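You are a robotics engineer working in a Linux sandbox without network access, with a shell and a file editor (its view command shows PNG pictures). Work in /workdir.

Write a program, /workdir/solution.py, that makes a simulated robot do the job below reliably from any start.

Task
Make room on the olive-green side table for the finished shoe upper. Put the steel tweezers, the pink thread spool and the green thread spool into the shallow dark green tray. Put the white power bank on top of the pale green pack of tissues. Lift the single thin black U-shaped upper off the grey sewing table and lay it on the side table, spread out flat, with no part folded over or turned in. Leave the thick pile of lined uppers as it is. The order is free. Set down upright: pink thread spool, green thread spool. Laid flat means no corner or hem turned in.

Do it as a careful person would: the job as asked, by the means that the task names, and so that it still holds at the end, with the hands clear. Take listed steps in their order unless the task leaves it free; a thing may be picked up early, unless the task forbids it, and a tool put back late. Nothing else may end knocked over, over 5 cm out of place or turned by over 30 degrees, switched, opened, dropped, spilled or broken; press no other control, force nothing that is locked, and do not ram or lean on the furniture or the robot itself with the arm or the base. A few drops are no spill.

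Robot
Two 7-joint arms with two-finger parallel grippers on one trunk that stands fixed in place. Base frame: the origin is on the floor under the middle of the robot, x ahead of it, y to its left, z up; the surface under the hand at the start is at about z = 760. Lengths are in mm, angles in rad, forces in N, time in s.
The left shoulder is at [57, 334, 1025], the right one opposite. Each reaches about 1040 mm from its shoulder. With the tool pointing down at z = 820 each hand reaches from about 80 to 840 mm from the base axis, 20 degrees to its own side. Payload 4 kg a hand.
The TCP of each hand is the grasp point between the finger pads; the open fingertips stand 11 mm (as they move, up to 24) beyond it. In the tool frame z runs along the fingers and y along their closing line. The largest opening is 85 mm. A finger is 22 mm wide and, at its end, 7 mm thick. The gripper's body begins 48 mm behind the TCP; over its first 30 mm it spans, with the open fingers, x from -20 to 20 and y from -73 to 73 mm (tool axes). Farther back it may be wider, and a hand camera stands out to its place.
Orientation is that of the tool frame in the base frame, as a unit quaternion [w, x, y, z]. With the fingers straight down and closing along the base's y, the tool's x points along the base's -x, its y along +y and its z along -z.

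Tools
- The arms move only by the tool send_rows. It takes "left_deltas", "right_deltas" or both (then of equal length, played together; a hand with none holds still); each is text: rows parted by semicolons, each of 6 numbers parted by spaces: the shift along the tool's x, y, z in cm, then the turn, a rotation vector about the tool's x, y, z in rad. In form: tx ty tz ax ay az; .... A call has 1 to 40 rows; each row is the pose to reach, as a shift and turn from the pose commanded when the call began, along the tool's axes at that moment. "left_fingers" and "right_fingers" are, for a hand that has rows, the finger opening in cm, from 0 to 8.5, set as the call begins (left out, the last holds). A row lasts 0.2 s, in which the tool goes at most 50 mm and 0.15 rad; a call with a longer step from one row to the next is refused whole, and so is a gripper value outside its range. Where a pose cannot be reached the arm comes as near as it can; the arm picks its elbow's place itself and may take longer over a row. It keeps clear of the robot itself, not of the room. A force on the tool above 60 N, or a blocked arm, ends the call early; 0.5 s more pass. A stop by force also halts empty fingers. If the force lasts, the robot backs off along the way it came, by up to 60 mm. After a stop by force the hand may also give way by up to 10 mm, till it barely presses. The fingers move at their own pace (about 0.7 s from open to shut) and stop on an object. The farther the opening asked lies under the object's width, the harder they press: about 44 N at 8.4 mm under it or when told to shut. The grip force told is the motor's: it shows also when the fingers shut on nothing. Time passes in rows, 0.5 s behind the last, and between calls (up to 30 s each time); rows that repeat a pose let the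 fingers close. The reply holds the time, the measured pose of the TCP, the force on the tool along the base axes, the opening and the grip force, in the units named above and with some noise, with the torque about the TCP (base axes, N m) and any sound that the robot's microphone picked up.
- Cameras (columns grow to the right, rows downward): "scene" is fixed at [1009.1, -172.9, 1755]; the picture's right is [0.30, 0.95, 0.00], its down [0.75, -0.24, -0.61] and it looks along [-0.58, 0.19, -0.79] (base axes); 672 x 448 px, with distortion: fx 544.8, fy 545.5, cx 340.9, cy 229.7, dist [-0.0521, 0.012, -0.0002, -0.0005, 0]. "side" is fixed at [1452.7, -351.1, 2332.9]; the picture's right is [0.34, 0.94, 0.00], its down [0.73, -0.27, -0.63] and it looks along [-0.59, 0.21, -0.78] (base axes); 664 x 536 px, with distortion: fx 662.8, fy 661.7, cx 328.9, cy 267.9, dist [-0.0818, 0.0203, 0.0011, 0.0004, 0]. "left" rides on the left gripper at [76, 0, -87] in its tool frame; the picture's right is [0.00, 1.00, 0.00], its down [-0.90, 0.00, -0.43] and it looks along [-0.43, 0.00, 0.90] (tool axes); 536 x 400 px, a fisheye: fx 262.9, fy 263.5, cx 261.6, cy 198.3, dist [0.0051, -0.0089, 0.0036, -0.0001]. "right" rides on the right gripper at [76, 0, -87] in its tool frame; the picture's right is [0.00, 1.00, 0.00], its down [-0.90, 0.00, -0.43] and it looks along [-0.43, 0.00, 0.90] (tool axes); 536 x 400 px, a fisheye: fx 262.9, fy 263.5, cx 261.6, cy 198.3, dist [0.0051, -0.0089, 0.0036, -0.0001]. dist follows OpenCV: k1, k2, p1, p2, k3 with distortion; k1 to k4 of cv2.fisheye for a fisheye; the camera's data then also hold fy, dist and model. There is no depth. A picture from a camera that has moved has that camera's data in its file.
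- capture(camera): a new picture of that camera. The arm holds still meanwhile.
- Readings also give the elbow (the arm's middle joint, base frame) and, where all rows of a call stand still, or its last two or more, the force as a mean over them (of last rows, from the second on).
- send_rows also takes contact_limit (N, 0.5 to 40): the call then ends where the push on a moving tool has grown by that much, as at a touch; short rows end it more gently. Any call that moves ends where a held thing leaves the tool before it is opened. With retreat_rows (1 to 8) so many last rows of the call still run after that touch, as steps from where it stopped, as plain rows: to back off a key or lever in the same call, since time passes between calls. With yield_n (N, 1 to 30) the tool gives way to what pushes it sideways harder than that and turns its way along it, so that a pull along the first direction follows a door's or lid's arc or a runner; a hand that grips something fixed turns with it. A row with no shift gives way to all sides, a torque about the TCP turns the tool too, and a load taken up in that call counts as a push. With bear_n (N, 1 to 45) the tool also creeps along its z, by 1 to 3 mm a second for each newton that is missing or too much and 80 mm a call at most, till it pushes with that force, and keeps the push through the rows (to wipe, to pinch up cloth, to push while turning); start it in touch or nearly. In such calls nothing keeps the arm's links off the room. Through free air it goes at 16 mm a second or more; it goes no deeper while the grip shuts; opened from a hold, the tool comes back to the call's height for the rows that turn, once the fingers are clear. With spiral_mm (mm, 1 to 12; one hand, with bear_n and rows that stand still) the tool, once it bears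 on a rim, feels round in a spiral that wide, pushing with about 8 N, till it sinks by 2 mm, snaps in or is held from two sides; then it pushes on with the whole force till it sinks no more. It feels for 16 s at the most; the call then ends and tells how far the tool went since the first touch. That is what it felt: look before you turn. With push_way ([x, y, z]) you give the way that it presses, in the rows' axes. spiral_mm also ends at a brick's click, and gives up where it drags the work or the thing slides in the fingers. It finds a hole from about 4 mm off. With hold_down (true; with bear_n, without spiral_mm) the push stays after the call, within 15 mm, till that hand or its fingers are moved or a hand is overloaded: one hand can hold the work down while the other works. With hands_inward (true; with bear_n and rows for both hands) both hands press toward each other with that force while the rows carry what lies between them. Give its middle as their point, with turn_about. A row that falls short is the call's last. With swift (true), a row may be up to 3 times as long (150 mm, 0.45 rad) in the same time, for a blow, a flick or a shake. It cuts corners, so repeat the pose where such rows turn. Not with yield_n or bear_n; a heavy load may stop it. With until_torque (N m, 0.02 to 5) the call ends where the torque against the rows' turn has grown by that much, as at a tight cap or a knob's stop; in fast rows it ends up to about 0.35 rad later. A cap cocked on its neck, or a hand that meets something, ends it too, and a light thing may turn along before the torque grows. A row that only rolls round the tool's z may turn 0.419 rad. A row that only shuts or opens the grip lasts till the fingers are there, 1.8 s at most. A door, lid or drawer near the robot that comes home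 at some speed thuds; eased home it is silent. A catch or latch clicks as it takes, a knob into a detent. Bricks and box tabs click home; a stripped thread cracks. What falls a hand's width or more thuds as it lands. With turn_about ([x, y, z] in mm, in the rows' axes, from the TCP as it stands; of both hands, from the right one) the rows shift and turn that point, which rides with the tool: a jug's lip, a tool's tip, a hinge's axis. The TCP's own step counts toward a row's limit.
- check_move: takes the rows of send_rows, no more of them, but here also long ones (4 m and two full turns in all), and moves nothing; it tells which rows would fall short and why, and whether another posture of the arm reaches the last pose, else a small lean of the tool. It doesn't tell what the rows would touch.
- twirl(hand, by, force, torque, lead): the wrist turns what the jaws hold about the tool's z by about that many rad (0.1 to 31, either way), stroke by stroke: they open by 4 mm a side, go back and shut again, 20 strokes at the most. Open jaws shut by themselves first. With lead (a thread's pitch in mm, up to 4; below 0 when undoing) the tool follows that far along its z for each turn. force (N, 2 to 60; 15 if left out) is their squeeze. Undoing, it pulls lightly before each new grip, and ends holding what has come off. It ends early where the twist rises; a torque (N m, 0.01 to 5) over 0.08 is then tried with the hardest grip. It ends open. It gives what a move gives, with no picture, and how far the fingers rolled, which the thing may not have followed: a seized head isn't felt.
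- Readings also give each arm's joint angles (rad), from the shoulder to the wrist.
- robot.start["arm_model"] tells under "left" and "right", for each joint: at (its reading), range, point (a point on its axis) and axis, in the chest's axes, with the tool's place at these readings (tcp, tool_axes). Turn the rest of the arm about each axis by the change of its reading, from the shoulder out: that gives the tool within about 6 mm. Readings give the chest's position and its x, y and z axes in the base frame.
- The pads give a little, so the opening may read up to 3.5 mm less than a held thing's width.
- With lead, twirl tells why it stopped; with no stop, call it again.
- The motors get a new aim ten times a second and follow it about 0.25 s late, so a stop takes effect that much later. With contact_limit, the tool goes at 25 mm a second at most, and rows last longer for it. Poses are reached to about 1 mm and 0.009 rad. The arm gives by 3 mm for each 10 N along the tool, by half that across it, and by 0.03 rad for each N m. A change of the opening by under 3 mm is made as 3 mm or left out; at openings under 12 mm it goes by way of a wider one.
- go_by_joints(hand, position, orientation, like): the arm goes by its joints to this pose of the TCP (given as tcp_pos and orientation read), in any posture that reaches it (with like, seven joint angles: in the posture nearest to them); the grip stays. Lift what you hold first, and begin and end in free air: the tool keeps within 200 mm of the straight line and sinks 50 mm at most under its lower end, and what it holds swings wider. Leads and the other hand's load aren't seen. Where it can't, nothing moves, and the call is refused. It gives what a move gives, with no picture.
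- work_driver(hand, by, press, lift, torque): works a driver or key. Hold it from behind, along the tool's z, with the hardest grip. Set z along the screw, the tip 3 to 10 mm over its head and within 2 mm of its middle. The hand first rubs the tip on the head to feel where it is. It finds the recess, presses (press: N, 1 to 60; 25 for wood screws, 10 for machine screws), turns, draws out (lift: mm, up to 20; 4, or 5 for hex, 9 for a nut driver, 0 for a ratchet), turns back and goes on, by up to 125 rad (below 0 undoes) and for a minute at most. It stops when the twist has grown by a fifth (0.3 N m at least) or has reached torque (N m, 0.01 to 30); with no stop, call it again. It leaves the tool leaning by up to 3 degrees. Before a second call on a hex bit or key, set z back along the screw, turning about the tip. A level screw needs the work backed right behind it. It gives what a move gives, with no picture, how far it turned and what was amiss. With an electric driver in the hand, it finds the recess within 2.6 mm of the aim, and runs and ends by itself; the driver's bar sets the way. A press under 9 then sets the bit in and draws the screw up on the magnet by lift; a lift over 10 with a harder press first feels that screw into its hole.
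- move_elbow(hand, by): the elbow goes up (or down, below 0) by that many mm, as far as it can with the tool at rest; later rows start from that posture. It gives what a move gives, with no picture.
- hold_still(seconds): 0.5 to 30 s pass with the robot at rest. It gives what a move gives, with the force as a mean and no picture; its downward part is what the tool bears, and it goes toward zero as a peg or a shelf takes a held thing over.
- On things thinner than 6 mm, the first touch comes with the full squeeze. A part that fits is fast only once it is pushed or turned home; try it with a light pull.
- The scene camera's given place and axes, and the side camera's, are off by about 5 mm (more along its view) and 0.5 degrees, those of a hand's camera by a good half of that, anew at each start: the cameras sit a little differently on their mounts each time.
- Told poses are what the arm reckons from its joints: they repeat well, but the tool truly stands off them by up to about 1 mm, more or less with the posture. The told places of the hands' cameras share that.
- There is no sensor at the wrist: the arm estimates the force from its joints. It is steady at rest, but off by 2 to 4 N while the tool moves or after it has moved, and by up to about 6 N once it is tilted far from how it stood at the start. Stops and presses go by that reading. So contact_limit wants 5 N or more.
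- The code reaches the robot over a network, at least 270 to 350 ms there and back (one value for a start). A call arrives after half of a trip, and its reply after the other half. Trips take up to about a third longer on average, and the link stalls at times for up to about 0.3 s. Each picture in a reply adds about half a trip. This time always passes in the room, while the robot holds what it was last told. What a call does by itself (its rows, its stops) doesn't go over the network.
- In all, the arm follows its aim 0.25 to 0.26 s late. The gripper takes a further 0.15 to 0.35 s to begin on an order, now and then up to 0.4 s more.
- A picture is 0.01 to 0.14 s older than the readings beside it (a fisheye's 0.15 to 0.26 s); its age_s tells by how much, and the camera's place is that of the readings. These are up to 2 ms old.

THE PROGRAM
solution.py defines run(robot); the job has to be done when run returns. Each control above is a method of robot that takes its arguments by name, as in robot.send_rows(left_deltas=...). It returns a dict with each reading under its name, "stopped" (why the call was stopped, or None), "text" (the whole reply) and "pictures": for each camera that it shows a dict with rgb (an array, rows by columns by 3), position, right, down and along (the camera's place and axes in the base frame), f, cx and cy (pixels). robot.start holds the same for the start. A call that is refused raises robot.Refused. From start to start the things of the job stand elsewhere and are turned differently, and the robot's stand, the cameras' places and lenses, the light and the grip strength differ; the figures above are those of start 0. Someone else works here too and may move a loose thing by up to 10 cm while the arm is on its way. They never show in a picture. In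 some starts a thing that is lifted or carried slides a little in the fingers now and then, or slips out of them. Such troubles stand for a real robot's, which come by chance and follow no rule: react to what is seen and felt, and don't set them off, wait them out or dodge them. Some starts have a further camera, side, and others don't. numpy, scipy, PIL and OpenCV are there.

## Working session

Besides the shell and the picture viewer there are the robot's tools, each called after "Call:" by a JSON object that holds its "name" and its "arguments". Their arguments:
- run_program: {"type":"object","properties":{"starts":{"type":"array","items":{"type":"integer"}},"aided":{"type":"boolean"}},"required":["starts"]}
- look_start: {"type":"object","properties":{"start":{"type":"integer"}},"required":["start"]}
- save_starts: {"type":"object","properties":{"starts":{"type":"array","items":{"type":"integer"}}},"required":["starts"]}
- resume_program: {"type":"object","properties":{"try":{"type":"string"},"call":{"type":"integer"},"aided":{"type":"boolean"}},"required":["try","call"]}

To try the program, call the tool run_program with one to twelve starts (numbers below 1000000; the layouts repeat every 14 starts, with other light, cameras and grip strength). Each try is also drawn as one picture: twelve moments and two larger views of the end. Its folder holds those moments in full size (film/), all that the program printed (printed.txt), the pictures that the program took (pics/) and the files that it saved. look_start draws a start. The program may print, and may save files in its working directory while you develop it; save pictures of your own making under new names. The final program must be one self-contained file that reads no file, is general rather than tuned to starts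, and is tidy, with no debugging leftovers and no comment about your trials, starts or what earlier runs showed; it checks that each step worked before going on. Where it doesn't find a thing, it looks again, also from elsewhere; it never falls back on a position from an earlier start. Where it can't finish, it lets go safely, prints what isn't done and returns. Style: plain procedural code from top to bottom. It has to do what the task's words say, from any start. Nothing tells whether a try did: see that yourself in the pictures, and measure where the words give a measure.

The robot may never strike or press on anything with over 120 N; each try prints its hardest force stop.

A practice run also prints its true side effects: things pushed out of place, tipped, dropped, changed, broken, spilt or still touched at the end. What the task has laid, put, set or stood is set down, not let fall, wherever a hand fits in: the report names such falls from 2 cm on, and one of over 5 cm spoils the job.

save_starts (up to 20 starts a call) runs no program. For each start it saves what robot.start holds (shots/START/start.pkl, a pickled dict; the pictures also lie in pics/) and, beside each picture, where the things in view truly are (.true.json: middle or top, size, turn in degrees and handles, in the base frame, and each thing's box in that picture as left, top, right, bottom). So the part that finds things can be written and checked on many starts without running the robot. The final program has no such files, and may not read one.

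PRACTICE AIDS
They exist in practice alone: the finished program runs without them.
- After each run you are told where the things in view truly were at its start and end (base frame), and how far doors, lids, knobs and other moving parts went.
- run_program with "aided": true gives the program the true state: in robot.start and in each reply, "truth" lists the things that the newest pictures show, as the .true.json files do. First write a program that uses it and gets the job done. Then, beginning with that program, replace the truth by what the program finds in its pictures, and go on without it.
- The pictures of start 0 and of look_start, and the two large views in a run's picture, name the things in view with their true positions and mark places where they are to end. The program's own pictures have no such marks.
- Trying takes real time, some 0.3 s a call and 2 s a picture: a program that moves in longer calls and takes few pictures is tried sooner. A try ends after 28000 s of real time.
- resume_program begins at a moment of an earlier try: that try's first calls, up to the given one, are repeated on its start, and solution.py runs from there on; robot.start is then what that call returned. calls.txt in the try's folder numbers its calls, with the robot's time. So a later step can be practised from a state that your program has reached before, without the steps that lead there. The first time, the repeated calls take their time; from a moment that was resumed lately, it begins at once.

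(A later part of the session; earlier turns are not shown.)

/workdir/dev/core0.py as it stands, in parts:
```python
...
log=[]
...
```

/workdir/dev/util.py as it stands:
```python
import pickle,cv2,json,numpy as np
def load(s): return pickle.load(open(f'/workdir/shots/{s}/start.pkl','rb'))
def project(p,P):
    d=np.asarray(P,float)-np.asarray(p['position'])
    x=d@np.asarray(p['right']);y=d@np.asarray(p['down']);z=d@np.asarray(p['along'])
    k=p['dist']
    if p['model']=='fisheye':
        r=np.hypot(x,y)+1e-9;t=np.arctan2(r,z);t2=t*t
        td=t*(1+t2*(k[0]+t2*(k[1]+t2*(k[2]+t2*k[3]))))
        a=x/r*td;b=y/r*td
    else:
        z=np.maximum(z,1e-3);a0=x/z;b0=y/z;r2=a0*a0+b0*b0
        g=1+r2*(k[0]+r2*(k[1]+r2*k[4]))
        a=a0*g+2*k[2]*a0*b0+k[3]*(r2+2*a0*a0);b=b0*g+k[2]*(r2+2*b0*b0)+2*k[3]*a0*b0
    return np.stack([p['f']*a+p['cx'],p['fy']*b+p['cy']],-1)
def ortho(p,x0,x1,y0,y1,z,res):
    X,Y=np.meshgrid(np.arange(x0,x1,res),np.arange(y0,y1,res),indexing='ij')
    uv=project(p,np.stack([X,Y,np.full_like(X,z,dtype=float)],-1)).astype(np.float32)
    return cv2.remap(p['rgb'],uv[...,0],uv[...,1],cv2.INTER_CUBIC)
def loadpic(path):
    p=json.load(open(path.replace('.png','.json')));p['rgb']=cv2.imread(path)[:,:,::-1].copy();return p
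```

Call:
{"name": "run_program", "arguments": {"starts": [1,4,5,16,20,23], "aided": true}}

```text
start 1: the program ran to its end; ended at 43 s after 24 calls; force stops 0; side effects: none; picture: runs/005_start1/film.png
truly, at the start (base frame, mm): tweezers middle [407.0, 301.0, 764.0], turned -120.0 degrees; bobbin tray middle [323.0, -171.0, 765.0], turned -47.0 degrees; thread spool middle [252.0, 352.0, 781.0], turned 52.0 degrees; thread spool middle [624.0, 166.0, 781.0], turned -172.0 degrees; power bank middle [452.0, 145.0, 770.0], turned -118.0 degrees; pack of tissues middle [325.0, -517.0, 772.0], turned 92.0 degrees; shoe upper middle [574.0, -166.0, 762.0], its own corners [[463.0, -103.0, 762.0], [459.0, -258.0, 762.0], [727.0, -266.0, 762.0], [631.0, 7.0, 762.0]], 100% lying open; side table top [470.0, 350.0, 760.0], turned -90.0 degrees
truly, at the end (base frame, mm): tweezers middle [407.0, 301.0, 764.0], turned -120.0 degrees; bobbin tray middle [323.0, -171.0, 765.0], turned -47.0 degrees; thread spool middle [252.0, 352.0, 781.0], turned 52.0 degrees; thread spool middle [624.0, 166.0, 781.0], turned -172.0 degrees; power bank middle [452.0, 145.0, 770.0], turned -118.0 degrees; pack of tissues middle [325.0, -517.0, 772.0], turned 92.0 degrees; shoe upper middle [574.0, -166.0, 762.0], its own corners [[463.0, -103.0, 762.0], [459.0, -258.0, 762.0], [727.0, -266.0, 762.0], [631.0, 7.0, 762.0]], 100% lying open; side table top [470.0, 350.0, 760.0], turned -90.0 degrees; foot pressure screw middle [448.0, -637.0, 1019.0], turned to 135.0 degrees (shut 0.0, open 270.0); foot lifter middle [489.0, -620.0, 862.0], turned to -0.0 degrees (shut 0.0, open 80.0); pre-tension nut middle [363.0, -675.0, 980.0], turned to 135.0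 degrees (shut 0.0, open 270.0); slide plate middle [430.0, -598.0, 760.0], slid to -0.0 (shut 0.0, open 45.0); lined upper middle [674.0, -522.0, 762.0], its own corners [[554.0, -448.0, 762.0], [546.0, -591.0, 762.0], [790.0, -663.0, 762.0], [780.0, -373.0, 761.0]], 100% lying open; presser foot middle [439.0, -638.0, 784.0], slid to -0.0 (shut 0.0, open 13.0)
truly, parts that move: foot pressure screw turns from 0 (shut) to 270 (open) degrees: 135 at the start, 135 to 135 on the way, 135 at the end; foot lifter turns from 0 (shut) to 80 (open) degrees: -0 at the start, -0 to -0 on the way, -0 at the end; pre-tension nut turns from 0 (shut) to 270 (open) degrees: 135 at the start, 135 to 135 on the way, 135 at the end; slide plate slides from 0 (shut) to 45 (open) mm: -0 at the start, -0 to -0 on the way, -0 at the end; presser foot slides from 0 (shut) to 13 (open) mm: -0 at the start, -0 to -0 on the way, -0 at the end; needle bar slides from 0 (shut) to 31 (open) mm: 0 at the start, 0 to 0 on the way, 0 at the end; tension nut turns from 0 (shut) to 270 (open) degrees: 135 at the start, 135 to 135 on the way, 135 at the end

start 4: the program ran to its end; ended at 43 s after 24 calls; force stops 0; side effects: none; picture: runs/005_start4/film.png
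truly, at the start (base frame, mm): tweezers middle [438.0, 439.0, 764.0], turned -91.0 degrees; bobbin tray middle [383.0, -306.0, 765.0], turned -128.0 degrees; thread spool middle [517.0, 184.0, 781.0], turned -69.0 degrees; thread spool middle [493.0, 343.0, 781.0], turned -178.0 degrees; power bank middle [432.0, 171.0, 770.0], turned -91.0 degrees; pack of tissues middle [486.0, -508.0, 772.0], turned -75.0 degrees; shoe upper middle [674.0, -166.0, 762.0], its own corners [[563.0, -103.0, 762.0], [559.0, -258.0, 762.0], [827.0, -266.0, 762.0], [731.0, 7.0, 762.0]], 100% lying open; side table top [570.0, 350.0, 760.0], turned -90.0 degrees
truly, at the end (base frame, mm): tweezers middle [438.0, 439.0, 764.0], turned -91.0 degrees; bobbin tray middle [383.0, -306.0, 765.0], turned -128.0 degrees; thread spool middle [517.0, 184.0, 781.0], turned -69.0 degrees; thread spool middle [493.0, 343.0, 781.0], turned -178.0 degrees; power bank middle [432.0, 171.0, 770.0], turned -91.0 degrees; pack of tissues middle [486.0, -508.0, 772.0], turned -75.0 degrees; shoe upper middle [674.0, -166.0, 762.0], its own corners [[563.0, -103.0, 762.0], [559.0, -258.0, 762.0], [827.0, -266.0, 762.0], [731.0, 7.0, 762.0]], 100% lying open; side table top [570.0, 350.0, 760.0], turned -90.0 degrees; foot pressure screw middle [548.0, -637.0, 1019.0], turned to 135.0 degrees (shut 0.0, open 270.0); take-up lever middle [491.0, -647.0, 969.0], turned to 0.0 degrees (shut 0.0, open 45.0); pre-tension nut middle [463.0, -675.0, 980.0], turned to 135.0 degrees (shut 0.0, open 270.0); foot lifter middle [589.0, -620.0, 862.0], turned to -0.0 degrees (shut 0.0, open 80.0); tension nut middle [471.0, -674.0, 877.0], turned to 135.0 degrees (shut 0.0, open 270.0); slide plate middle [530.0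, -598.0, 760.0], slid to -0.0 (shut 0.0, open 45.0)
truly, parts that move: foot pressure screw turns from 0 (shut) to 270 (open) degrees: 135 at the start, 135 to 135 on the way, 135 at the end; pre-tension nut turns from 0 (shut) to 270 (open) degrees: 135 at the start, 135 to 135 on the way, 135 at the end; take-up lever turns from 0 (shut) to 45 (open) degrees: 0 at the start, 0 to 0 on the way, 0 at the end; foot lifter turns from 0 (shut) to 80 (open) degrees: -0 at the start, -0 to -0 on the way, -0 at the end; slide plate slides from 0 (shut) to 45 (open) mm: -0 at the start, -0 to -0 on the way, -0 at the end; presser foot slides from 0 (shut) to 13 (open) mm: -0 at the start, -0 to -0 on the way, -0 at the end; tension nut turns from 0 (shut) to 270 (open) degrees: 135 at the start, 135 to 135 on the way, 135 at the end

start 5: the program ran to its end; ended at 41 s after 24 calls; force stops 0; side effects: none; picture: runs/005_start5/film.png
truly, at the start (base frame, mm): tweezers middle [388.0, 203.0, 764.0], turned 151.0 degrees; bobbin tray middle [472.0, -247.0, 765.0], turned 3.0 degrees; thread spool middle [624.0, 181.0, 781.0], turned 37.0 degrees; thread spool middle [766.0, 329.0, 781.0], turned -122.0 degrees; power bank middle [407.0, 436.0, 770.0], turned -119.0 degrees; pack of tissues middle [497.0, -418.0, 772.0], turned -95.0 degrees; shoe upper middle [674.0, -67.0, 762.0], its own corners [[563.0, -3.0, 762.0], [559.0, -158.0, 762.0], [827.0, -166.0, 762.0], [731.0, 107.0, 762.0]], 100% lying open; side table top [570.0, 450.0, 760.0], turned -90.0 degrees
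truly, at the end (base frame, mm): tweezers middle [388.0, 203.0, 764.0], turned 151.0 degrees; bobbin tray middle [472.0, -247.0, 765.0], turned 3.0 degrees; thread spool middle [624.0, 181.0, 781.0], turned 37.0 degrees; thread spool middle [766.0, 329.0, 781.0], turned -122.0 degrees; power bank middle [407.0, 436.0, 770.0], turned -119.0 degrees; pack of tissues middle [497.0, -418.0, 772.0], turned -95.0 degrees; shoe upper middle [674.0, -67.0, 762.0], its own corners [[563.0, -3.0, 762.0], [559.0, -158.0, 762.0], [827.0, -166.0, 762.0], [731.0, 107.0, 762.0]], 100% lying open; side table top [570.0, 450.0, 760.0], turned -90.0 degrees; foot pressure screw middle [548.0, -537.0, 1019.0], turned to 135.0 degrees (shut 0.0, open 270.0); take-up lever middle [490.0, -547.0, 969.0], turned to 0.0 degrees (shut 0.0, open 45.0); pre-tension nut middle [463.0, -575.0, 980.0], turned to 135.0 degrees (shut 0.0, open 270.0); foot lifter middle [589.0, -520.0, 862.0], turned to -0.0 degrees (shut 0.0, open 80.0); slide plate middle [530.0, -498.0, 760.0], slid to -0.0 (shut 0.0, open 45.0); presser foot middle [539.0, -538.0, 784.0], slid to -0.0 (shut 0.0, open 13.0); winder spindle middle [550.0, -725.0, 996.0], turned to 0.0 degrees (shut 0.0, open 360.0)
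truly, parts that move: foot pressure screw turns from 0 (shut) to 270 (open) degrees: 135 at the start, 135 to 135 on the way, 135 at the end; pre-tension nut turns from 0 (shut) to 270 (open) degrees: 135 at the start, 135 to 135 on the way, 135 at the end; foot lifter turns from 0 (shut) to 80 (open) degrees: -0 at the start, -0 to -0 on the way, -0 at the end; tension nut turns from 0 (shut) to 270 (open) degrees: 135 at the start, 135 to 135 on the way, 135 at the end; slide plate slides from 0 (shut) to 45 (open) mm: -0 at the start, -0 to -0 on the way, -0 at the end; presser foot slides from 0 (shut) to 13 (open) mm: -0 at the start, -0 to -0 on the way, -0 at the end; take-up lever turns from 0 (shut) to 45 (open) degrees: 0 at the start, 0 to 0 on the way, 0 at the end; winder spindle turns from 0 (shut) to 360 (open) degrees: 0 at the start, 0 to 0 on the way, 0 at the end

start 16: the program ran to its end; ended at 46 s after 24 calls; force stops 0; side effects: none; picture: runs/005_start16/film.png
truly, at the start (base frame, mm): tweezers middle [614.0, 154.0, 764.0], turned -157.0 degrees; bobbin tray middle [431.0, -253.0, 765.0], turned -80.0 degrees; thread spool middle [615.0, 654.0, 781.0], turned 147.0 degrees; thread spool middle [500.0, 216.0, 781.0], turned 54.0 degrees; power bank middle [502.0, 474.0, 770.0], turned 0.0 degrees; pack of tissues middle [571.0, -356.0, 772.0], turned 3.0 degrees; shoe upper middle [674.0, -67.0, 762.0], its own corners [[563.0, -3.0, 762.0], [559.0, -158.0, 762.0], [827.0, -166.0, 762.0], [731.0, 107.0, 762.0]], 100% lying open; side table top [570.0, 450.0, 760.0], turned -90.0 degrees
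truly, at the end (base frame, mm): tweezers middle [614.0, 154.0, 764.0], turned -157.0 degrees; bobbin tray middle [431.0, -253.0, 765.0], turned -80.0 degrees; thread spool middle [615.0, 654.0, 781.0], turned 147.0 degrees; thread spool middle [500.0, 216.0, 781.0], turned 54.0 degrees; power bank middle [502.0, 474.0, 770.0], turned 0.0 degrees; pack of tissues middle [571.0, -356.0, 772.0], turned 3.0 degrees; shoe upper middle [674.0, -67.0, 762.0], its own corners [[563.0, -3.0, 762.0], [559.0, -158.0, 762.0], [827.0, -166.0, 762.0], [731.0, 107.0, 762.0]], 100% lying open; side table top [570.0, 450.0, 760.0], turned -90.0 degrees; foot pressure screw middle [548.0, -537.0, 1019.0], turned to 135.0 degrees (shut 0.0, open 270.0); take-up lever middle [490.0, -547.0, 969.0], turned to 0.0 degrees (shut 0.0, open 45.0); pre-tension nut middle [463.0, -575.0, 980.0], turned to 135.0 degrees (shut 0.0, open 270.0); foot lifter middle [589.0, -520.0, 862.0], turned to -0.0 degrees (shut 0.0, open 80.0); tension nut middle [470.0, -574.0, 877.0], turned to 135.0 degrees (shut 0.0, open 270.0); slide plate middle [530.0, -498.0, 760.0], slid to -0.0 (shut 0.0, open 45.0); presser foot middle [539.0, -538.0, 784.0], slid to -0.0 (shut 0.0, open 13.0)
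truly, parts that move: foot pressure screw turns from 0 (shut) to 270 (open) degrees: 135 at the start, 135 to 135 on the way, 135 at the end; take-up lever turns from 0 (shut) to 45 (open) degrees: 0 at the start, 0 to 0 on the way, 0 at the end; pre-tension nut turns from 0 (shut) to 270 (open) degrees: 135 at the start, 135 to 135 on the way, 135 at the end; foot lifter turns from 0 (shut) to 80 (open) degrees: -0 at the start, -0 to -0 on the way, -0 at the end; tension nut turns from 0 (shut) to 270 (open) degrees: 135 at the start, 135 to 135 on the way, 135 at the end; slide plate slides from 0 (shut) to 45 (open) mm: -0 at the start, -0 to -0 on the way, -0 at the end; presser foot slides from 0 (shut) to 13 (open) mm: -0 at the start, -0 to -0 on the way, -0 at the end; needle bar slides from 0 (shut) to 31 (open) mm: 0 at the start, 0 to 0 on the way, 0 at the end

start 20: the program ran to its end; ended at 45 s after 24 calls; force stops 0; side effects: none; picture: runs/005_start20/film.png
truly, at the start (base frame, mm): tweezers middle [401.0, 119.0, 764.0], turned -124.0 degrees; bobbin tray middle [305.0, -135.0, 765.0], turned -41.0 degrees; thread spool middle [427.0, 554.0, 781.0], turned 140.0 degrees; thread spool middle [306.0, 377.0, 781.0], turned -50.0 degrees; power bank middle [295.0, 82.0, 770.0], turned 25.0 degrees; pack of tissues middle [264.0, -517.0, 772.0], turned -10.0 degrees; shoe upper middle [574.0, -166.0, 762.0], its own corners [[463.0, -103.0, 762.0], [459.0, -258.0, 762.0], [727.0, -266.0, 762.0], [631.0, 7.0, 762.0]], 100% lying open; side table top [470.0, 350.0, 760.0], turned -90.0 degrees
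truly, at the end (base frame, mm): tweezers middle [401.0, 119.0, 764.0], turned -124.0 degrees; bobbin tray middle [305.0, -135.0, 765.0], turned -41.0 degrees; thread spool middle [427.0, 554.0, 781.0], turned 140.0 degrees; thread spool middle [306.0, 377.0, 781.0], turned -50.0 degrees; power bank middle [295.0, 82.0, 770.0], turned 25.0 degrees; pack of tissues middle [264.0, -517.0, 772.0], turned -10.0 degrees; shoe upper middle [574.0, -166.0, 762.0], its own corners [[463.0, -103.0, 762.0], [459.0, -258.0, 762.0], [727.0, -266.0, 762.0], [631.0, 7.0, 762.0]], 100% lying open; side table top [470.0, 350.0, 760.0], turned -90.0 degrees; foot pressure screw middle [448.0, -637.0, 1019.0], turned to 135.0 degrees (shut 0.0, open 270.0); foot lifter middle [489.0, -620.0, 862.0], turned to -0.0 degrees (shut 0.0, open 80.0); pre-tension nut middle [363.0, -675.0, 980.0], turned to 135.0 degrees (shut 0.0, open 270.0); slide plate middle [430.0, -598.0, 760.0], slid to -0.0 (shut 0.0, open 45.0); lined upper middle [674.0, -522.0, 762.0], its own corners [[554.0, -448.0, 762.0], [546.0, -591.0, 762.0], [790.0, -663.0, 762.0], [780.0, -373.0, 761.0]], 100% lying open; presser foot middle [439.0, -638.0, 784.0], slid to -0.0 (shut 0.0, open 13.0); lined upper middle [676.0, -536.0, 771.0], its own corners [[550.0, -464.0, 771.0], [555.0, -607.0, 771.0], [778.0, -687.0, 770.0], [796.0, -398.0, 771.0]], 100% lying open; lined upper middle [673.0, -534.0, 767.0], its own corners [[552.0, -454.0, 767.0], [547.0, -597.0, 767.0], [766.0, -691.0, 764.0], [801.0, -403.0, 767.0]], 100% lying open
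truly, parts that move: foot pressure screw turns from 0 (shut) to 270 (open) degrees: 135 at the start, 135 to 135 on the way, 135 at the end; foot lifter turns from 0 (shut) to 80 (open) degrees: -0 at the start, -0 to -0 on the way, -0 at the end; pre-tension nut turns from 0 (shut) to 270 (open) degrees: 135 at the start, 135 to 135 on the way, 135 at the end; slide plate slides from 0 (shut) to 45 (open) mm: -0 at the start, -0 to -0 on the way, -0 at the end; presser foot slides from 0 (shut) to 13 (open) mm: -0 at the start, -0 to -0 on the way, -0 at the end; take-up lever turns from 0 (shut) to 45 (open) degrees: 0 at the start, 0 to 0 on the way, 0 at the end; tension nut turns from 0 (shut) to 270 (open) degrees: 135 at the start, 135 to 135 on the way, 135 at the end; needle bar slides from 0 (shut) to 31 (open) mm: 0 at the start, 0 to 0 on the way, 0 at the end

start 23: the program ran to its end; ended at 41 s after 24 calls; force stops 0; side effects: none; picture: runs/005_start23/film.png
truly, at the start (base frame, mm): tweezers middle [282.0, 77.0, 764.0], turned 132.0 degrees; bobbin tray middle [336.0, -360.0, 765.0], turned -87.0 degrees; thread spool middle [402.0, 379.0, 781.0], turned -174.0 degrees; thread spool middle [538.0, 70.0, 781.0], turned 5.0 degrees; power bank middle [334.0, 221.0, 770.0], turned -139.0 degrees; pack of tissues middle [411.0, -526.0, 772.0], turned -90.0 degrees; shoe upper middle [574.0, -166.0, 762.0], its own corners [[463.0, -103.0, 762.0], [459.0, -258.0, 762.0], [727.0, -266.0, 762.0], [631.0, 7.0, 762.0]], 100% lying open; side table top [470.0, 350.0, 760.0], turned -90.0 degrees; lined upper middle [674.0, -522.0, 762.0], its own corners [[555.0, -448.0, 762.0], [546.0, -591.0, 762.0], [790.0, -663.0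, 762.0], [780.0, -373.0, 761.0]], 100% lying open; lined upper middle [673.0, -534.0, 767.0], its own corners [[552.0, -454.0, 767.0], [548.0, -597.0, 767.0], [766.0, -691.0, 764.0], [801.0, -403.0, 767.0]], 100% lying open; lined upper middle [676.0, -536.0, 771.0], its own corners [[550.0, -463.0, 771.0], [555.0, -607.0, 771.0], [778.0, -687.0, 770.0], [796.0, -398.0, 771.0]], 100% lying open; lined upper middle [682.0, -538.0, 776.0], its own corners [[559.0, -460.0, 776.0], [558.0, -603.0, 776.0], [778.0, -693.0, 774.0], [808.0, -405.0, 775.0]], 100% lying open; foot lifter middle [489.0, -620.0, 862.0], turned to -0.0 degrees (shut 0.0, open 80.0); foot pressure screw middle [448.0, -637.0, 1019.0], turned to 135.0 degrees (shut 0.0, open 270.0)
truly, at the end (base frame, mm): tweezers middle [282.0, 77.0, 764.0], turned 132.0 degrees; bobbin tray middle [336.0, -360.0, 765.0], turned -87.0 degrees; thread spool middle [402.0, 379.0, 781.0], turned -174.0 degrees; thread spool middle [538.0, 70.0, 781.0], turned 5.0 degrees; power bank middle [334.0, 221.0, 770.0], turned -139.0 degrees; pack of tissues middle [411.0, -526.0, 772.0], turned -90.0 degrees; shoe upper middle [574.0, -166.0, 762.0], its own corners [[463.0, -103.0, 762.0], [459.0, -258.0, 762.0], [727.0, -266.0, 762.0], [631.0, 7.0, 762.0]], 100% lying open; side table top [470.0, 350.0, 760.0], turned -90.0 degrees; foot pressure screw middle [448.0, -637.0, 1019.0], turned to 135.0 degrees (shut 0.0, open 270.0); foot lifter middle [489.0, -620.0, 862.0], turned to -0.0 degrees (shut 0.0, open 80.0); pre-tension nut middle [363.0, -675.0, 980.0], turned to 135.0 degrees (shut 0.0, open 270.0); slide plate middle [430.0, -597.0, 760.0], slid to 0.0 (shut 0.0, open 45.0); lined upper middle [674.0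, -522.0, 762.0], its own corners [[555.0, -448.0, 762.0], [546.0, -591.0, 762.0], [790.0, -663.0, 762.0], [780.0, -373.0, 761.0]], 100% lying open; presser foot middle [439.0, -638.0, 784.0], slid to -0.0 (shut 0.0, open 13.0)
truly, parts that move: foot lifter turns from 0 (shut) to 80 (open) degrees: -0 at the start, -0 to -0 on the way, -0 at the end; foot pressure screw turns from 0 (shut) to 270 (open) degrees: 135 at the start, 135 to 135 on the way, 135 at the end; pre-tension nut turns from 0 (shut) to 270 (open) degrees: 135 at the start, 135 to 135 on the way, 135 at the end; slide plate slides from 0 (shut) to 45 (open) mm: 0 at the start, 0 to 0 on the way, 0 at the end; presser foot slides from 0 (shut) to 13 (open) mm: -0 at the start, -0 to -0 on the way, -0 at the end; needle bar slides from 0 (shut) to 31 (open) mm: 0 at the start, 0 to 0 on the way, 0 at the end
```

```bash
cd /workdir; ls runs runs/005_start1; cat runs/005_start1/out.txt | cut -c1-230
```

```text
runs:
002_start0
003_start0
004_start1
004_start16
004_start4
004_start5
005_start1
005_start16
005_start20
005_start23
005_start4
005_start5

runs/005_start1:
calls.txt
film
film.png
log.pkl
out.txt
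pics
printed.txt
solution.py
None
s1 left 7.0 aim [ 430.15  370.15 1089.8    -0.     -0.12] meas [ 430.3  370.3 1089.6] F [2.5, 0.2, -0.8] w 85.2 0.0 q [ 0.18  0.23  0.37  1.47 -0.07  1.57  0.19]
s1 right 7.0 aim [ 430.05 -240.1  1089.6     0.     -0.12] meas [ 430.1 -240.2 1089.2] F [-1.3, -0.2, 0.0] w 85.2 0.0 q [ 0.16  0.25 -0.07  1.43 -0.01  1.57 -0.23]
None
s2 left 10.3 aim [ 600.1  370.3 1090.1    0.     0.2] meas [ 600.2  370.6 1090.2] F [-1.0, -0.4, 0.0] w 85.2 0.1 q [ 0.15  0.42  0.4   1.23 -0.2   1.33  0.22]
s2 right 10.3 aim [ 600.3  -199.65 1089.9     0.      0.2 ] meas [ 600.6 -199.3 1089.8] F [-0.9, 0.3, 1.0] w 85.2 0.0 q [ 0.23  0.45 -0.05  1.15  0.08  1.35 -0.29]
None
tweezers None 137
hover left 16.5 aim [407.3  300.7  889.85   1.05   0.  ] meas [407.6 300.4 889.7] F [0.2, 0.9, 1.3] w 85.2 0.1 q [ 0.48  0.33  0.51  2.07 -0.22  0.79 -0.9 ]
thread spool[252.0, 352.0, 781.0] None 52
hover left 19.9 aim [251.8  352.1  890.3    0.09  -0.2 ] meas [251.6 352.2 890.6] F [1.3, 0.6, 0.0] w 85.2 0.1 q [ 0.21  0.14  0.37  2.34 -0.05  0.87  0.11]
thread spool[624.0, 166.0, 781.0] None 113
hover left 23.8 aim [624.1  165.95 890.05  -0.29  -0.  ] meas [624.2 165.9 890.1] F [-0.7, -0.1, -1.4] w 85.2 0.0 q [ 0.38  0.79  0.19  1.19 -0.14  1.18  0.1 ]
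power bank None 216
hover left 26.7 aim [452.   145.1  890.    -0.49   0.  ] meas [452.  145.2 890. ] F [0.6, 1.0, -1.0] w 85.2 0.1 q [ 0.52  0.47  0.12  1.8  -0.07  0.88  0.12]
bobbin tray None 102
hover right 33.0 aim [ 322.95 -170.9   890.05    0.55   -0.  ] meas [ 322.9 -170.8  890.1] F [-0.2, -1.1, 1.4] w 85.2 0.1 q [ 0.33  0.25 -0.26  2.17  0.1   0.73 -0.1 ]
pack of tissues None 120
hover right 36.2 aim [ 324.6  -427.15  959.7    -0.     -0.  ] meas [ 324.2 -427.3  959.4] F [-1.5, 1.1, -0.7] w 85.2 0.1 q [-0.23  0.05  0.13  2.12 -0.01  0.98  0.37]
shoe upper None 116
hover right 40.0 aim [ 573.9  -165.75  999.75    0.31   -0.  ] meas [ 573.8 -165.5  999.5] F [-2.0, -1.6, 0.2] w 85.2 0.1 q [ 0.26  0.59 -0.1   1.19  0.06  1.36 -0.04]
```

```bash
cd /workdir; cat >> dev/util.py <<'E'
def loadlog(run):
    L=pickle.load(open(f'/workdir/runs/{run}/log.pkl','rb'))
    for p in L: p['rgb']=cv2.imdecode(p['rgb'],1)
    return L
def grid(ims,cols):
    h=max(i.shape[0] for i in ims);w=max(i.shape[1] for i in ims);o=[]
    for i in ims:
        c=np.zeros((h,w,3),np.uint8);c[:i.shape[0],:i.shape[1]]=i if i.ndim==3 else i[...,None];o.append(c)
    while len(o)%cols:o.append(np.zeros_like(o[0]))
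    return np.vstack([np.hstack(o[i:i+cols]) for i in range(0,len(o),cols)])
def save(name,im): cv2.imwrite('/workdir/dev/'+name,np.ascontiguousarray(im[:,:,::-1]))
E
python3 -c "
import sys;sys.path.insert(0,'dev')
from util import *
ims=[]
for s in [1,4,5,16,20,23]:
    L=loadlog(f'005_start{s}')
    for p in L[4:8]: ims.append(cv2.resize(p['rgb'][95:235,178:348],None,fx=1.3,fy=1.3,interpolation=cv2.INTER_CUBIC))
    for p in L[8:10]: ims.append(cv2.resize(p['rgb'][20:320,110:474],(221,182),interpolation=cv2.INTER_AREA))
save('m.png',grid(ims,6))
L=loadlog('005_start4')
save('h.png',grid([p['rgb'] for p in L[:4]],2))
"
```

```text
(no output)
```

View /workdir/dev/m.png

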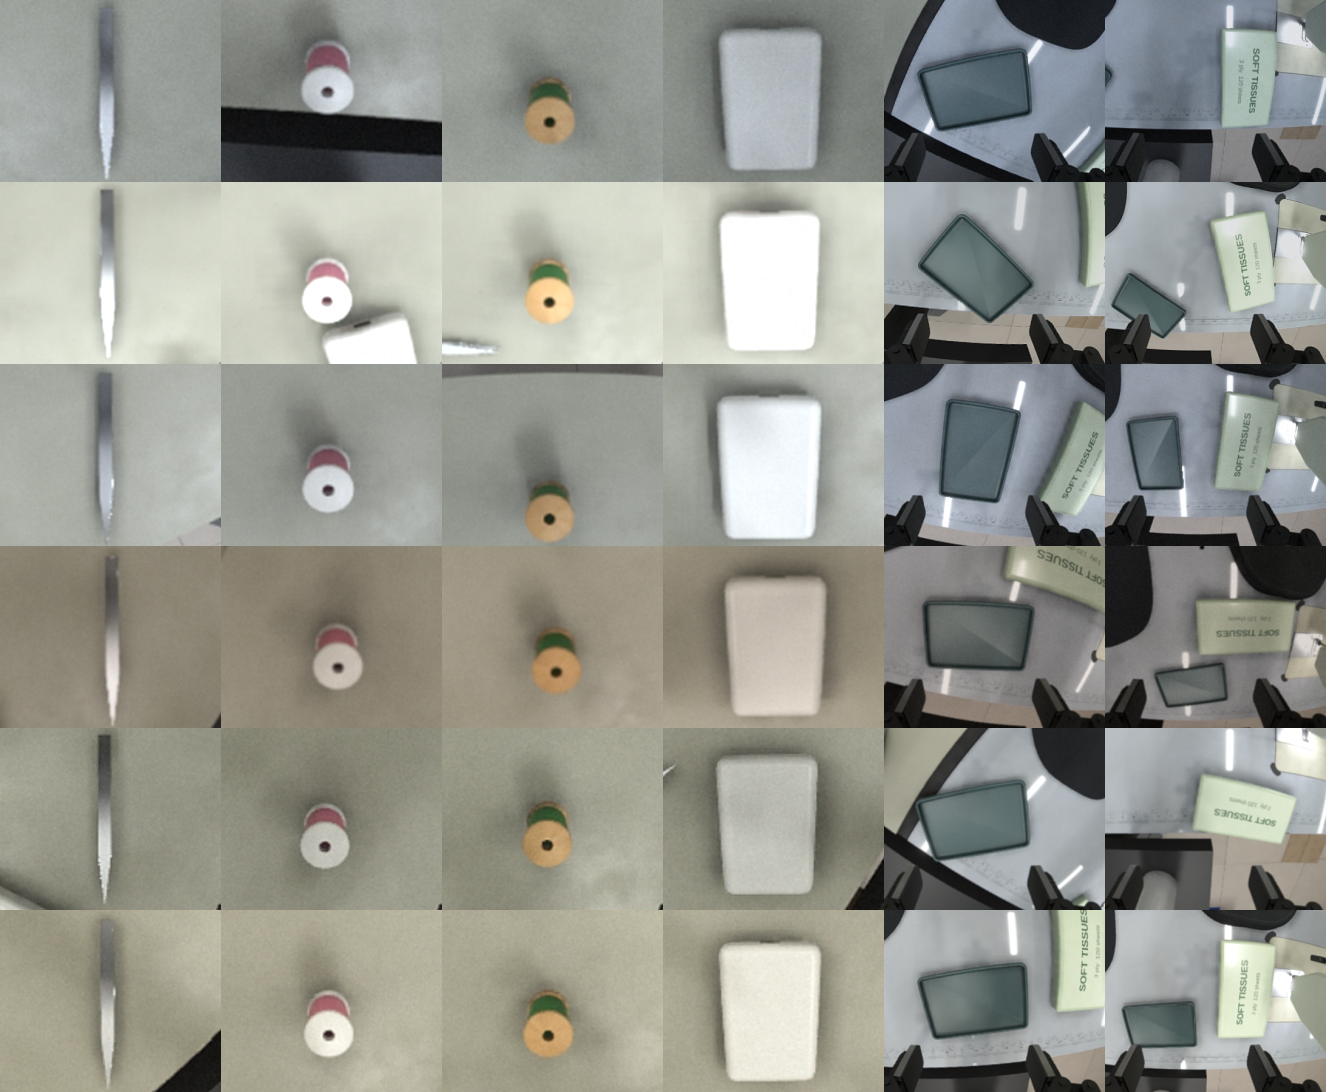

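View /workdir/dev/h.png

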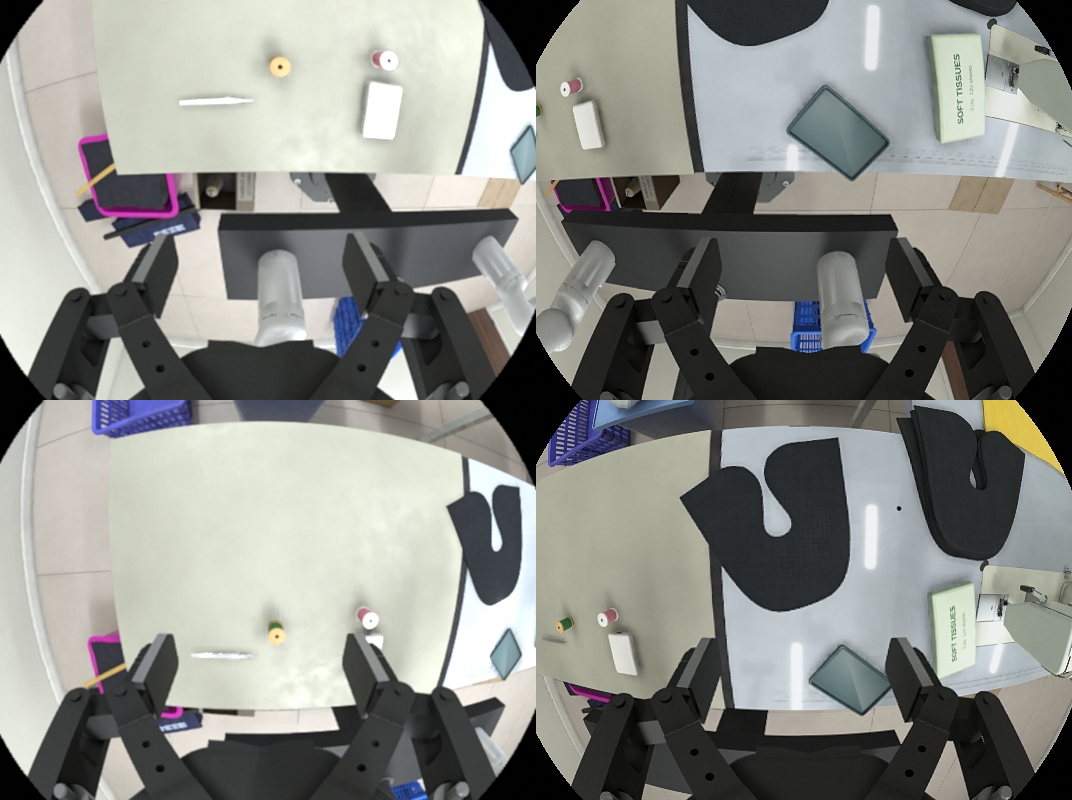

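Call:
{"name": "save_starts", "arguments": {"starts": [20,21,22,23,24,25,26,27,28,29,30,31,32,33,34,35,36,37,38,39]}}

```text
shots/20: start.pkl, pics/000_scene.true.json, pics/000_right.true.json, pics/000_left.true.json, pics/000_side.true.json
shots/21: start.pkl, pics/000_scene.true.json, pics/000_right.true.json, pics/000_left.true.json, pics/000_side.true.json
shots/22: start.pkl, pics/000_scene.true.json, pics/000_right.true.json, pics/000_left.true.json, pics/000_side.true.json
shots/23: start.pkl, pics/000_scene.true.json, pics/000_right.true.json, pics/000_left.true.json, pics/000_side.true.json
shots/24: start.pkl, pics/000_scene.true.json, pics/000_right.true.json, pics/000_left.true.json, pics/000_side.true.json
shots/25: start.pkl, pics/000_scene.true.json, pics/000_right.true.json, pics/000_left.true.json, pics/000_side.true.json
shots/26: start.pkl, pics/000_scene.true.json, pics/000_right.true.json, pics/000_left.true.json, pics/000_side.true.json
shots/27: start.pkl, pics/000_scene.true.json, pics/000_right.true.json, pics/000_left.true.json, pics/000_side.true.json
shots/28: start.pkl, pics/000_scene.true.json, pics/000_right.true.json, pics/000_left.true.json, pics/000_side.true.json
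shots/29: start.pkl, pics/000_scene.true.json, pics/000_right.true.json, pics/000_left.true.json, pics/000_side.true.json
shots/30: start.pkl, pics/000_scene.true.json, pics/000_right.true.json, pics/000_left.true.json, pics/000_side.true.json
shots/31: start.pkl, pics/000_scene.true.json, pics/000_right.true.json, pics/000_left.true.json, pics/000_side.true.json
shots/32: start.pkl, pics/000_scene.true.json, pics/000_right.true.json, pics/000_left.true.json, pics/000_side.true.json
shots/33: start.pkl, pics/000_scene.true.json, pics/000_right.true.json, pics/000_left.true.json, pics/000_side.true.json
shots/34: start.pkl, pics/000_scene.true.json, pics/000_right.true.json, pics/000_left.true.json, pics/000_side.true.json
shots/35: start.pkl, pics/000_scene.true.json, pics/000_right.true.json, pics/000_left.true.json, pics/000_side.true.json
shots/36: start.pkl, pics/000_scene.true.json, pics/000_right.true.json, pics/000_left.true.json, pics/000_side.true.json
shots/37: start.pkl, pics/000_scene.true.json, pics/000_right.true.json, pics/000_left.true.json, pics/000_side.true.json
shots/38: start.pkl, pics/000_scene.true.json, pics/000_right.true.json, pics/000_left.true.json, pics/000_side.true.json
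shots/39: start.pkl, pics/000_scene.true.json, pics/000_right.true.json, pics/000_left.true.json, pics/000_side.true.json
```

Call:
{"name": "save_starts", "arguments": {"starts": [40,41,42,43,44,45,46,47,48,49,50,51,52,53,54,55,56,57,58,59]}}

```text
shots/40: start.pkl, pics/000_scene.true.json, pics/000_right.true.json, pics/000_left.true.json, pics/000_side.true.json
shots/41: start.pkl, pics/000_scene.true.json, pics/000_right.true.json, pics/000_left.true.json, pics/000_side.true.json
shots/42: start.pkl, pics/000_scene.true.json, pics/000_right.true.json, pics/000_left.true.json, pics/000_side.true.json
shots/43: start.pkl, pics/000_scene.true.json, pics/000_right.true.json, pics/000_left.true.json, pics/000_side.true.json
shots/44: start.pkl, pics/000_scene.true.json, pics/000_right.true.json, pics/000_left.true.json, pics/000_side.true.json
shots/45: start.pkl, pics/000_scene.true.json, pics/000_right.true.json, pics/000_left.true.json, pics/000_side.true.json
shots/46: start.pkl, pics/000_scene.true.json, pics/000_right.true.json, pics/000_left.true.json, pics/000_side.true.json
shots/47: start.pkl, pics/000_scene.true.json, pics/000_right.true.json, pics/000_left.true.json, pics/000_side.true.json
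shots/48: start.pkl, pics/000_scene.true.json, pics/000_right.true.json, pics/000_left.true.json, pics/000_side.true.json
shots/49: start.pkl, pics/000_scene.true.json, pics/000_right.true.json, pics/000_left.true.json, pics/000_side.true.json
shots/50: start.pkl, pics/000_scene.true.json, pics/000_right.true.json, pics/000_left.true.json, pics/000_side.true.json
shots/51: start.pkl, pics/000_scene.true.json, pics/000_right.true.json, pics/000_left.true.json, pics/000_side.true.json
shots/52: start.pkl, pics/000_scene.true.json, pics/000_right.true.json, pics/000_left.true.json, pics/000_side.true.json
shots/53: start.pkl, pics/000_scene.true.json, pics/000_right.true.json, pics/000_left.true.json, pics/000_side.true.json
shots/54: start.pkl, pics/000_scene.true.json, pics/000_right.true.json, pics/000_left.true.json, pics/000_side.true.json
shots/55: start.pkl, pics/000_scene.true.json, pics/000_right.true.json, pics/000_left.true.json, pics/000_side.true.json
shots/56: start.pkl, pics/000_scene.true.json, pics/000_right.true.json, pics/000_left.true.json, pics/000_side.true.json
shots/57: start.pkl, pics/000_scene.true.json, pics/000_right.true.json, pics/000_left.true.json, pics/000_side.true.json
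shots/58: start.pkl, pics/000_scene.true.json, pics/000_right.true.json, pics/000_left.true.json, pics/000_side.true.json
shots/59: start.pkl, pics/000_scene.true.json, pics/000_right.true.json, pics/000_left.true.json, pics/000_side.true.json
```

```bash
cd /workdir; cat >> dev/util.py <<'E'
def truth_of(s):
    T={}; sp=[]
    for c in ('scene','side','left','right'):
        try: th=json.load(open(f'/workdir/shots/{s}/pics/000_{c}.true.json'))['things']
        except FileNotFoundError: continue
        l=[t for t in th if t['name']=='thread spool']
        if len(l)==2: sp=l
        for t in th: T[t['name']]=t
    T['pink'],T['green']=sp
    return T
E
python3 - <<'E'
import sys;sys.path.insert(0,'dev')
from util import *
np.set_printoptions(precision=2,suppress=True,linewidth=200)
S={}; ims=[]
def samp(p,P):
    uv=project(p,P).reshape(-1,2); u,v=np.round(uv).astype(int).T
    ok=(u>5)&(u<530)&(v>2)&(v<225)&(np.hypot(u-262,v-198)<255)
    if ok.mean()<0.4: return None
    return np.median(p['rgb'][v[ok],u[ok]],axis=0)
def box(t,a,b,z):
    U,V=np.meshgrid(np.linspace(-a,a,9),np.linspace(-b,b,9));th=np.radians(t['yaw'])
    return np.stack([t['centre'][0]+U*np.cos(th)-V*np.sin(th),t['centre'][1]+U*np.sin(th)+V*np.cos(th),U*0+z],-1)
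for s in range(60):
    st=load(s);T=truth_of(s)
    assert abs(T['tweezers']['centre'][0]-truth_of(s%14)['tweezers']['centre'][0])<2
    for c in('left','right'):
        p=st['pictures'][c]
        ref=samp(p,box({'centre':(490,230),'yaw':0},150,100,760))
        if ref is None: continue
        ims.append((ref.mean(),s,c))
        S.setdefault('ref',[]).append([ref.mean(),np.log(ref[0]/ref[1]),np.log(ref[1]/ref[2])])
        R={'bank':box(T['power bank'],22,38,780),'tray':box(T['bobbin tray'],60,35,762),'pack':box(T['pack of tissues'],42,80,784),
           'upper':box({'centre':np.array(T['shoe upper']['centre'])+[-90,-10,0],'yaw':0},25,50,762),
           'grey':box({'centre':np.array(T['shoe upper']['centre'])+[-40,-160,0],'yaw':0},40,20,760),
           'olive2':box({'centre':(520,560),'yaw':0},150,60,760),
           'white':box(T['pink'],8,8,803),'wood':box(T['green'],8,8,803)}
        for k in('pink','green'):
            d=np.array(T[k]['centre'][:2])-p['position'][:2]
            if np.hypot(*d)>170: R[k]=box(T[k],3,3,776)
        for k,P in R.items():
            v=samp(p,P)
            if v is not None:
                l=np.log(v+8)-np.log(ref+8); S.setdefault(k,[]).append([l.mean(),l[0]-l[1],l[1]-l[2]])
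for k,v in S.items():
    v=np.array(v);print(k.ljust(7),len(v),*[np.percentile(v[:,i],[0,5,50,95,100]) for i in range(3)])
ims.sort()
sel=ims[:3]+[i for i in ims if i[2]=='right'][-3:]
print(sel); print([('side' in load(s)['pictures']) for s in range(60)].count(True))
save('m.png',grid([cv2.resize(load(s)['pictures'][c]['rgb'],None,fx=.8,fy=.8) for _,s,c in sel],3))
E
```

```text
ref     120 [109.33 129.32 155.67 189.12 226.33] [-0.1  -0.05  0.    0.06  0.11] [0.01 0.04 0.11 0.17 0.22]
upper   88 [-1.28 -1.26 -1.18 -1.12 -1.08] [-0.09 -0.08 -0.06 -0.05 -0.03] [-0.18 -0.16 -0.15 -0.13 -0.12]
olive2  77 [-0.15 -0.13 -0.07 -0.02 -0.01] [-0.01 -0.01  0.    0.01  0.02] [-0.   -0.    0.01  0.02  0.03]
white   64 [-0.    0.17  0.29  0.36  0.37] [-0.04 -0.01  0.    0.01  0.04] [-0.09 -0.08 -0.06 -0.05 -0.02]
wood    66 [-0.17 -0.13 -0.03  0.03  0.04] [0.09 0.12 0.19 0.2  0.21] [0.09 0.19 0.23 0.26 0.27]
bank    102 [0.12 0.21 0.29 0.35 0.37] [-0.08 -0.01 -0.    0.01  0.04] [-0.12 -0.08 -0.07 -0.05 -0.05]
tray    68 [-0.53 -0.51 -0.36 -0.21 -0.17] [-0.24 -0.22 -0.18 -0.13 -0.12] [-0.13 -0.12 -0.11 -0.1  -0.1 ]
pack    44 [0.1  0.18 0.23 0.36 0.48] [-0.09 -0.08 -0.07 -0.04 -0.03] [-0.1  -0.02  0.01  0.02  0.03]
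grey    53 [0.01 0.04 0.14 0.21 0.24] [-0.05 -0.05 -0.04 -0.04 -0.04] [-0.15 -0.15 -0.13 -0.12 -0.08]
pink    44 [-0.53 -0.49 -0.31  0.27  0.29] [-0.01  0.    0.43  0.47  0.49] [-0.22 -0.21 -0.18 -0.05 -0.05]
green   55 [-1.16 -1.14 -0.97 -0.02  0.07] [-0.66 -0.63 -0.48  0.19  0.2 ] [0.22 0.24 0.48 0.52 0.53]
[(np.float64(109.33333333333333), 1, 'right'), (np.float64(115.83333333333333), 51, 'right'), (np.float64(120.0), 6, 'right'), (np.float64(186.66666666666666), 45, 'right'), (np.float64(189.0), 13, 'right'), (np.float64(196.5), 11, 'right')]
60
```

View /workdir/dev/m.png

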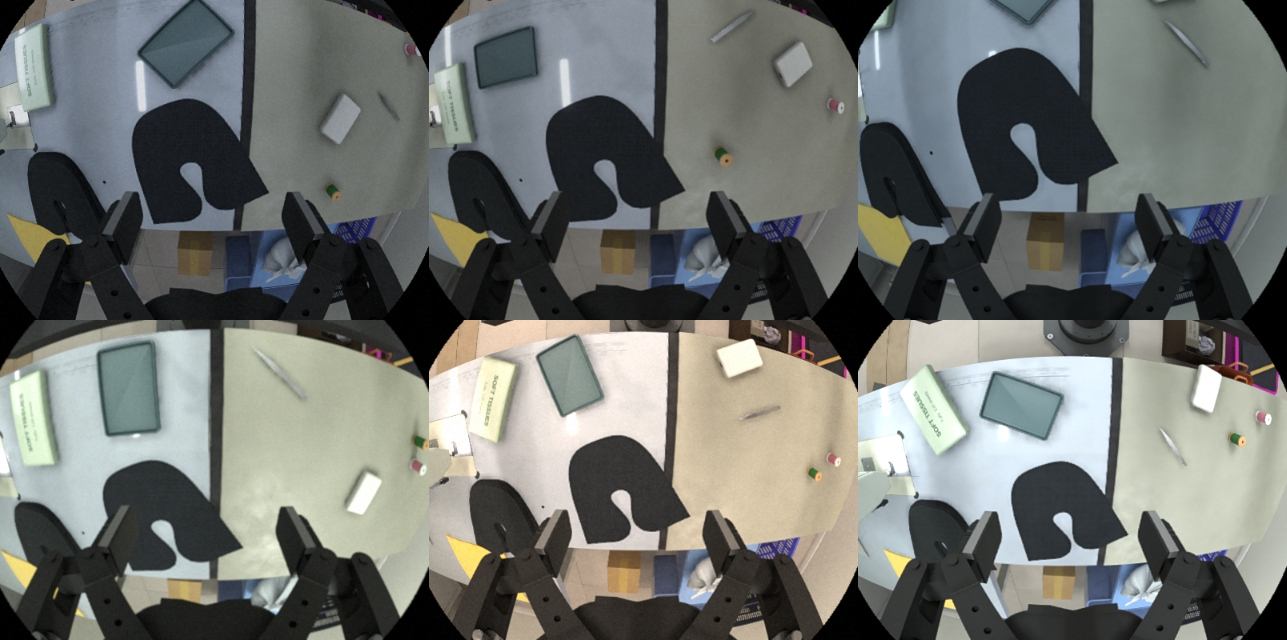

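```bash
cd /workdir
python3 - <<'E'
import sys;sys.path.insert(0,'dev')
from util import *
np.set_printoptions(precision=1,suppress=True,linewidth=200)
L=loadlog('005_start4');p=L[3];T=truth_of(4);u=T['shoe upper']
oc=np.array(u['own_corners'])[:,:2];c=np.array(u['centre'][:2])
ax=(oc[2]+oc[3])/2-c; th=np.arctan2(-(oc[3]-oc[2])[0],(oc[3]-oc[2])[1]); print(np.degrees(th),np.degrees(np.arctan2(ax[1],ax[0])))
R=np.array([[np.cos(th),-np.sin(th)],[np.sin(th),np.cos(th)]]);print((oc-c)@R)
U,V=np.meshgrid(np.arange(-180,180,.5),np.arange(-180,180,.5),indexing='ij')
P=np.dstack([c[0]+U*R[0,0]+V*R[0,1],c[1]+U*R[1,0]+V*R[1,1],U*0+762]);uv=project(p,P).astype(np.float32)
o=cv2.remap(p['rgb'],uv[...,0],uv[...,1],cv2.INTER_CUBIC)
m=(o.mean(2)<115).astype(np.uint8);m=cv2.morphologyEx(m,cv2.MORPH_OPEN,np.ones((3,3)))
cs=max(cv2.findContours(m,cv2.RETR_EXTERNAL,cv2.CHAIN_APPROX_NONE)[0],key=cv2.contourArea)
a=cv2.approxPolyDP(cs,2.5,True)[:,0];print((a[:,::-1]/2-180).round().astype(int).tolist())
for k in range(-150,151,50):
    cv2.line(o,(2*(k+180),0),(2*(k+180),720),(255,0,0),1);cv2.line(o,(0,2*(k+180)),(720,2*(k+180)),(255,0,0),1)
# finger model overlay
ims=[]
for s,cam in((4,'left'),(4,'right'),(2,'left'),(1,'right')):
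    st=load(s);p=st['pictures'][cam]
    nom=dict(p,position=np.array([76,0,-87.]),right=np.array([0,1.,0]),down=np.array([-.9026,0,-.4305]),along=np.array([-.4305,0,.9026]))
    im=cv2.resize(p['rgb'][222:300,110:420],None,fx=2.2,fy=2.2,interpolation=cv2.INTER_CUBIC)
    im=np.clip((im/255.)**0.6*255,0,255).astype(np.uint8)
    for sg in(-1,1):
        q=project(nom,[[11,sg*49.5,-25],[11,sg*49.5,11],[11,sg*42.5,11],[-11,sg*42.5,11],[-11,sg*42.5,-25]])
        cv2.polylines(im,[np.round(((q-[110,222])+.5)*2.2-.5).astype(np.int32)],False,(255,0,0),1)
    ims.append(im)
    from scipy.spatial.transform import Rotation
    w,x,y,z=st[cam+'_orientation'];Rm=Rotation.from_quat([x,y,z,w]).as_matrix()
    print((p['position']-st[cam+'_tcp_pos'])@Rm, np.round(p['along']@Rm,4).tolist())
save('m.png',grid([o[40:680,20:700],np.vstack(ims)],2))
E
```

```text
19.374139768657592 19.168425133520085
[[ -83.8   96.3]
 [-139.   -48.6]
 [ 111.2 -145.1]
 [ 111.2  144.3]]
[[-180, 180], [-180, 163], [-57, 118], [-51, 118], [-32, 110], [-34, 108], [-84, 93], [-104, 84], [-120, 72], [-133, 57], [-139, 45], [-142, 30], [-144, -12], [-140, -46], [-132, -63], [-124, -74], [-111, -85], [-94, -94], [-62, -106], [-16, -118], [109, -146], [124, -64], [122, -45], [112, -24], [94, -12], [85, -9], [70, -8], [58, -9], [9, -24], [0, -26], [-13, -21], [-18, -14], [-20, -5], [-17, 10], [-8, 18], [0, 20], [8, 19], [28, 12], [61, 3], [76, 2], [90, 5], [106, 14], [112, 20], [121, 36], [124, 54], [130, 54], [180, 36], [180, 58], [154, 66], [120, 80], [113, 110], [109, 140], [102, 140], [37, 124], [8, 118], [-146, 174], [-146, 180]]
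[ 76.4   1.1 -86.4] [-0.4305, -0.0001, 0.9027]
[ 76.2  -0.5 -86.6] [-0.4311, -0.0012, 0.9023]
[ 76.3  -0.8 -86.6] [-0.4302, -0.0011, 0.9028]
[ 76.    0.2 -86.2] [-0.4299, -0.0011, 0.9029]
```

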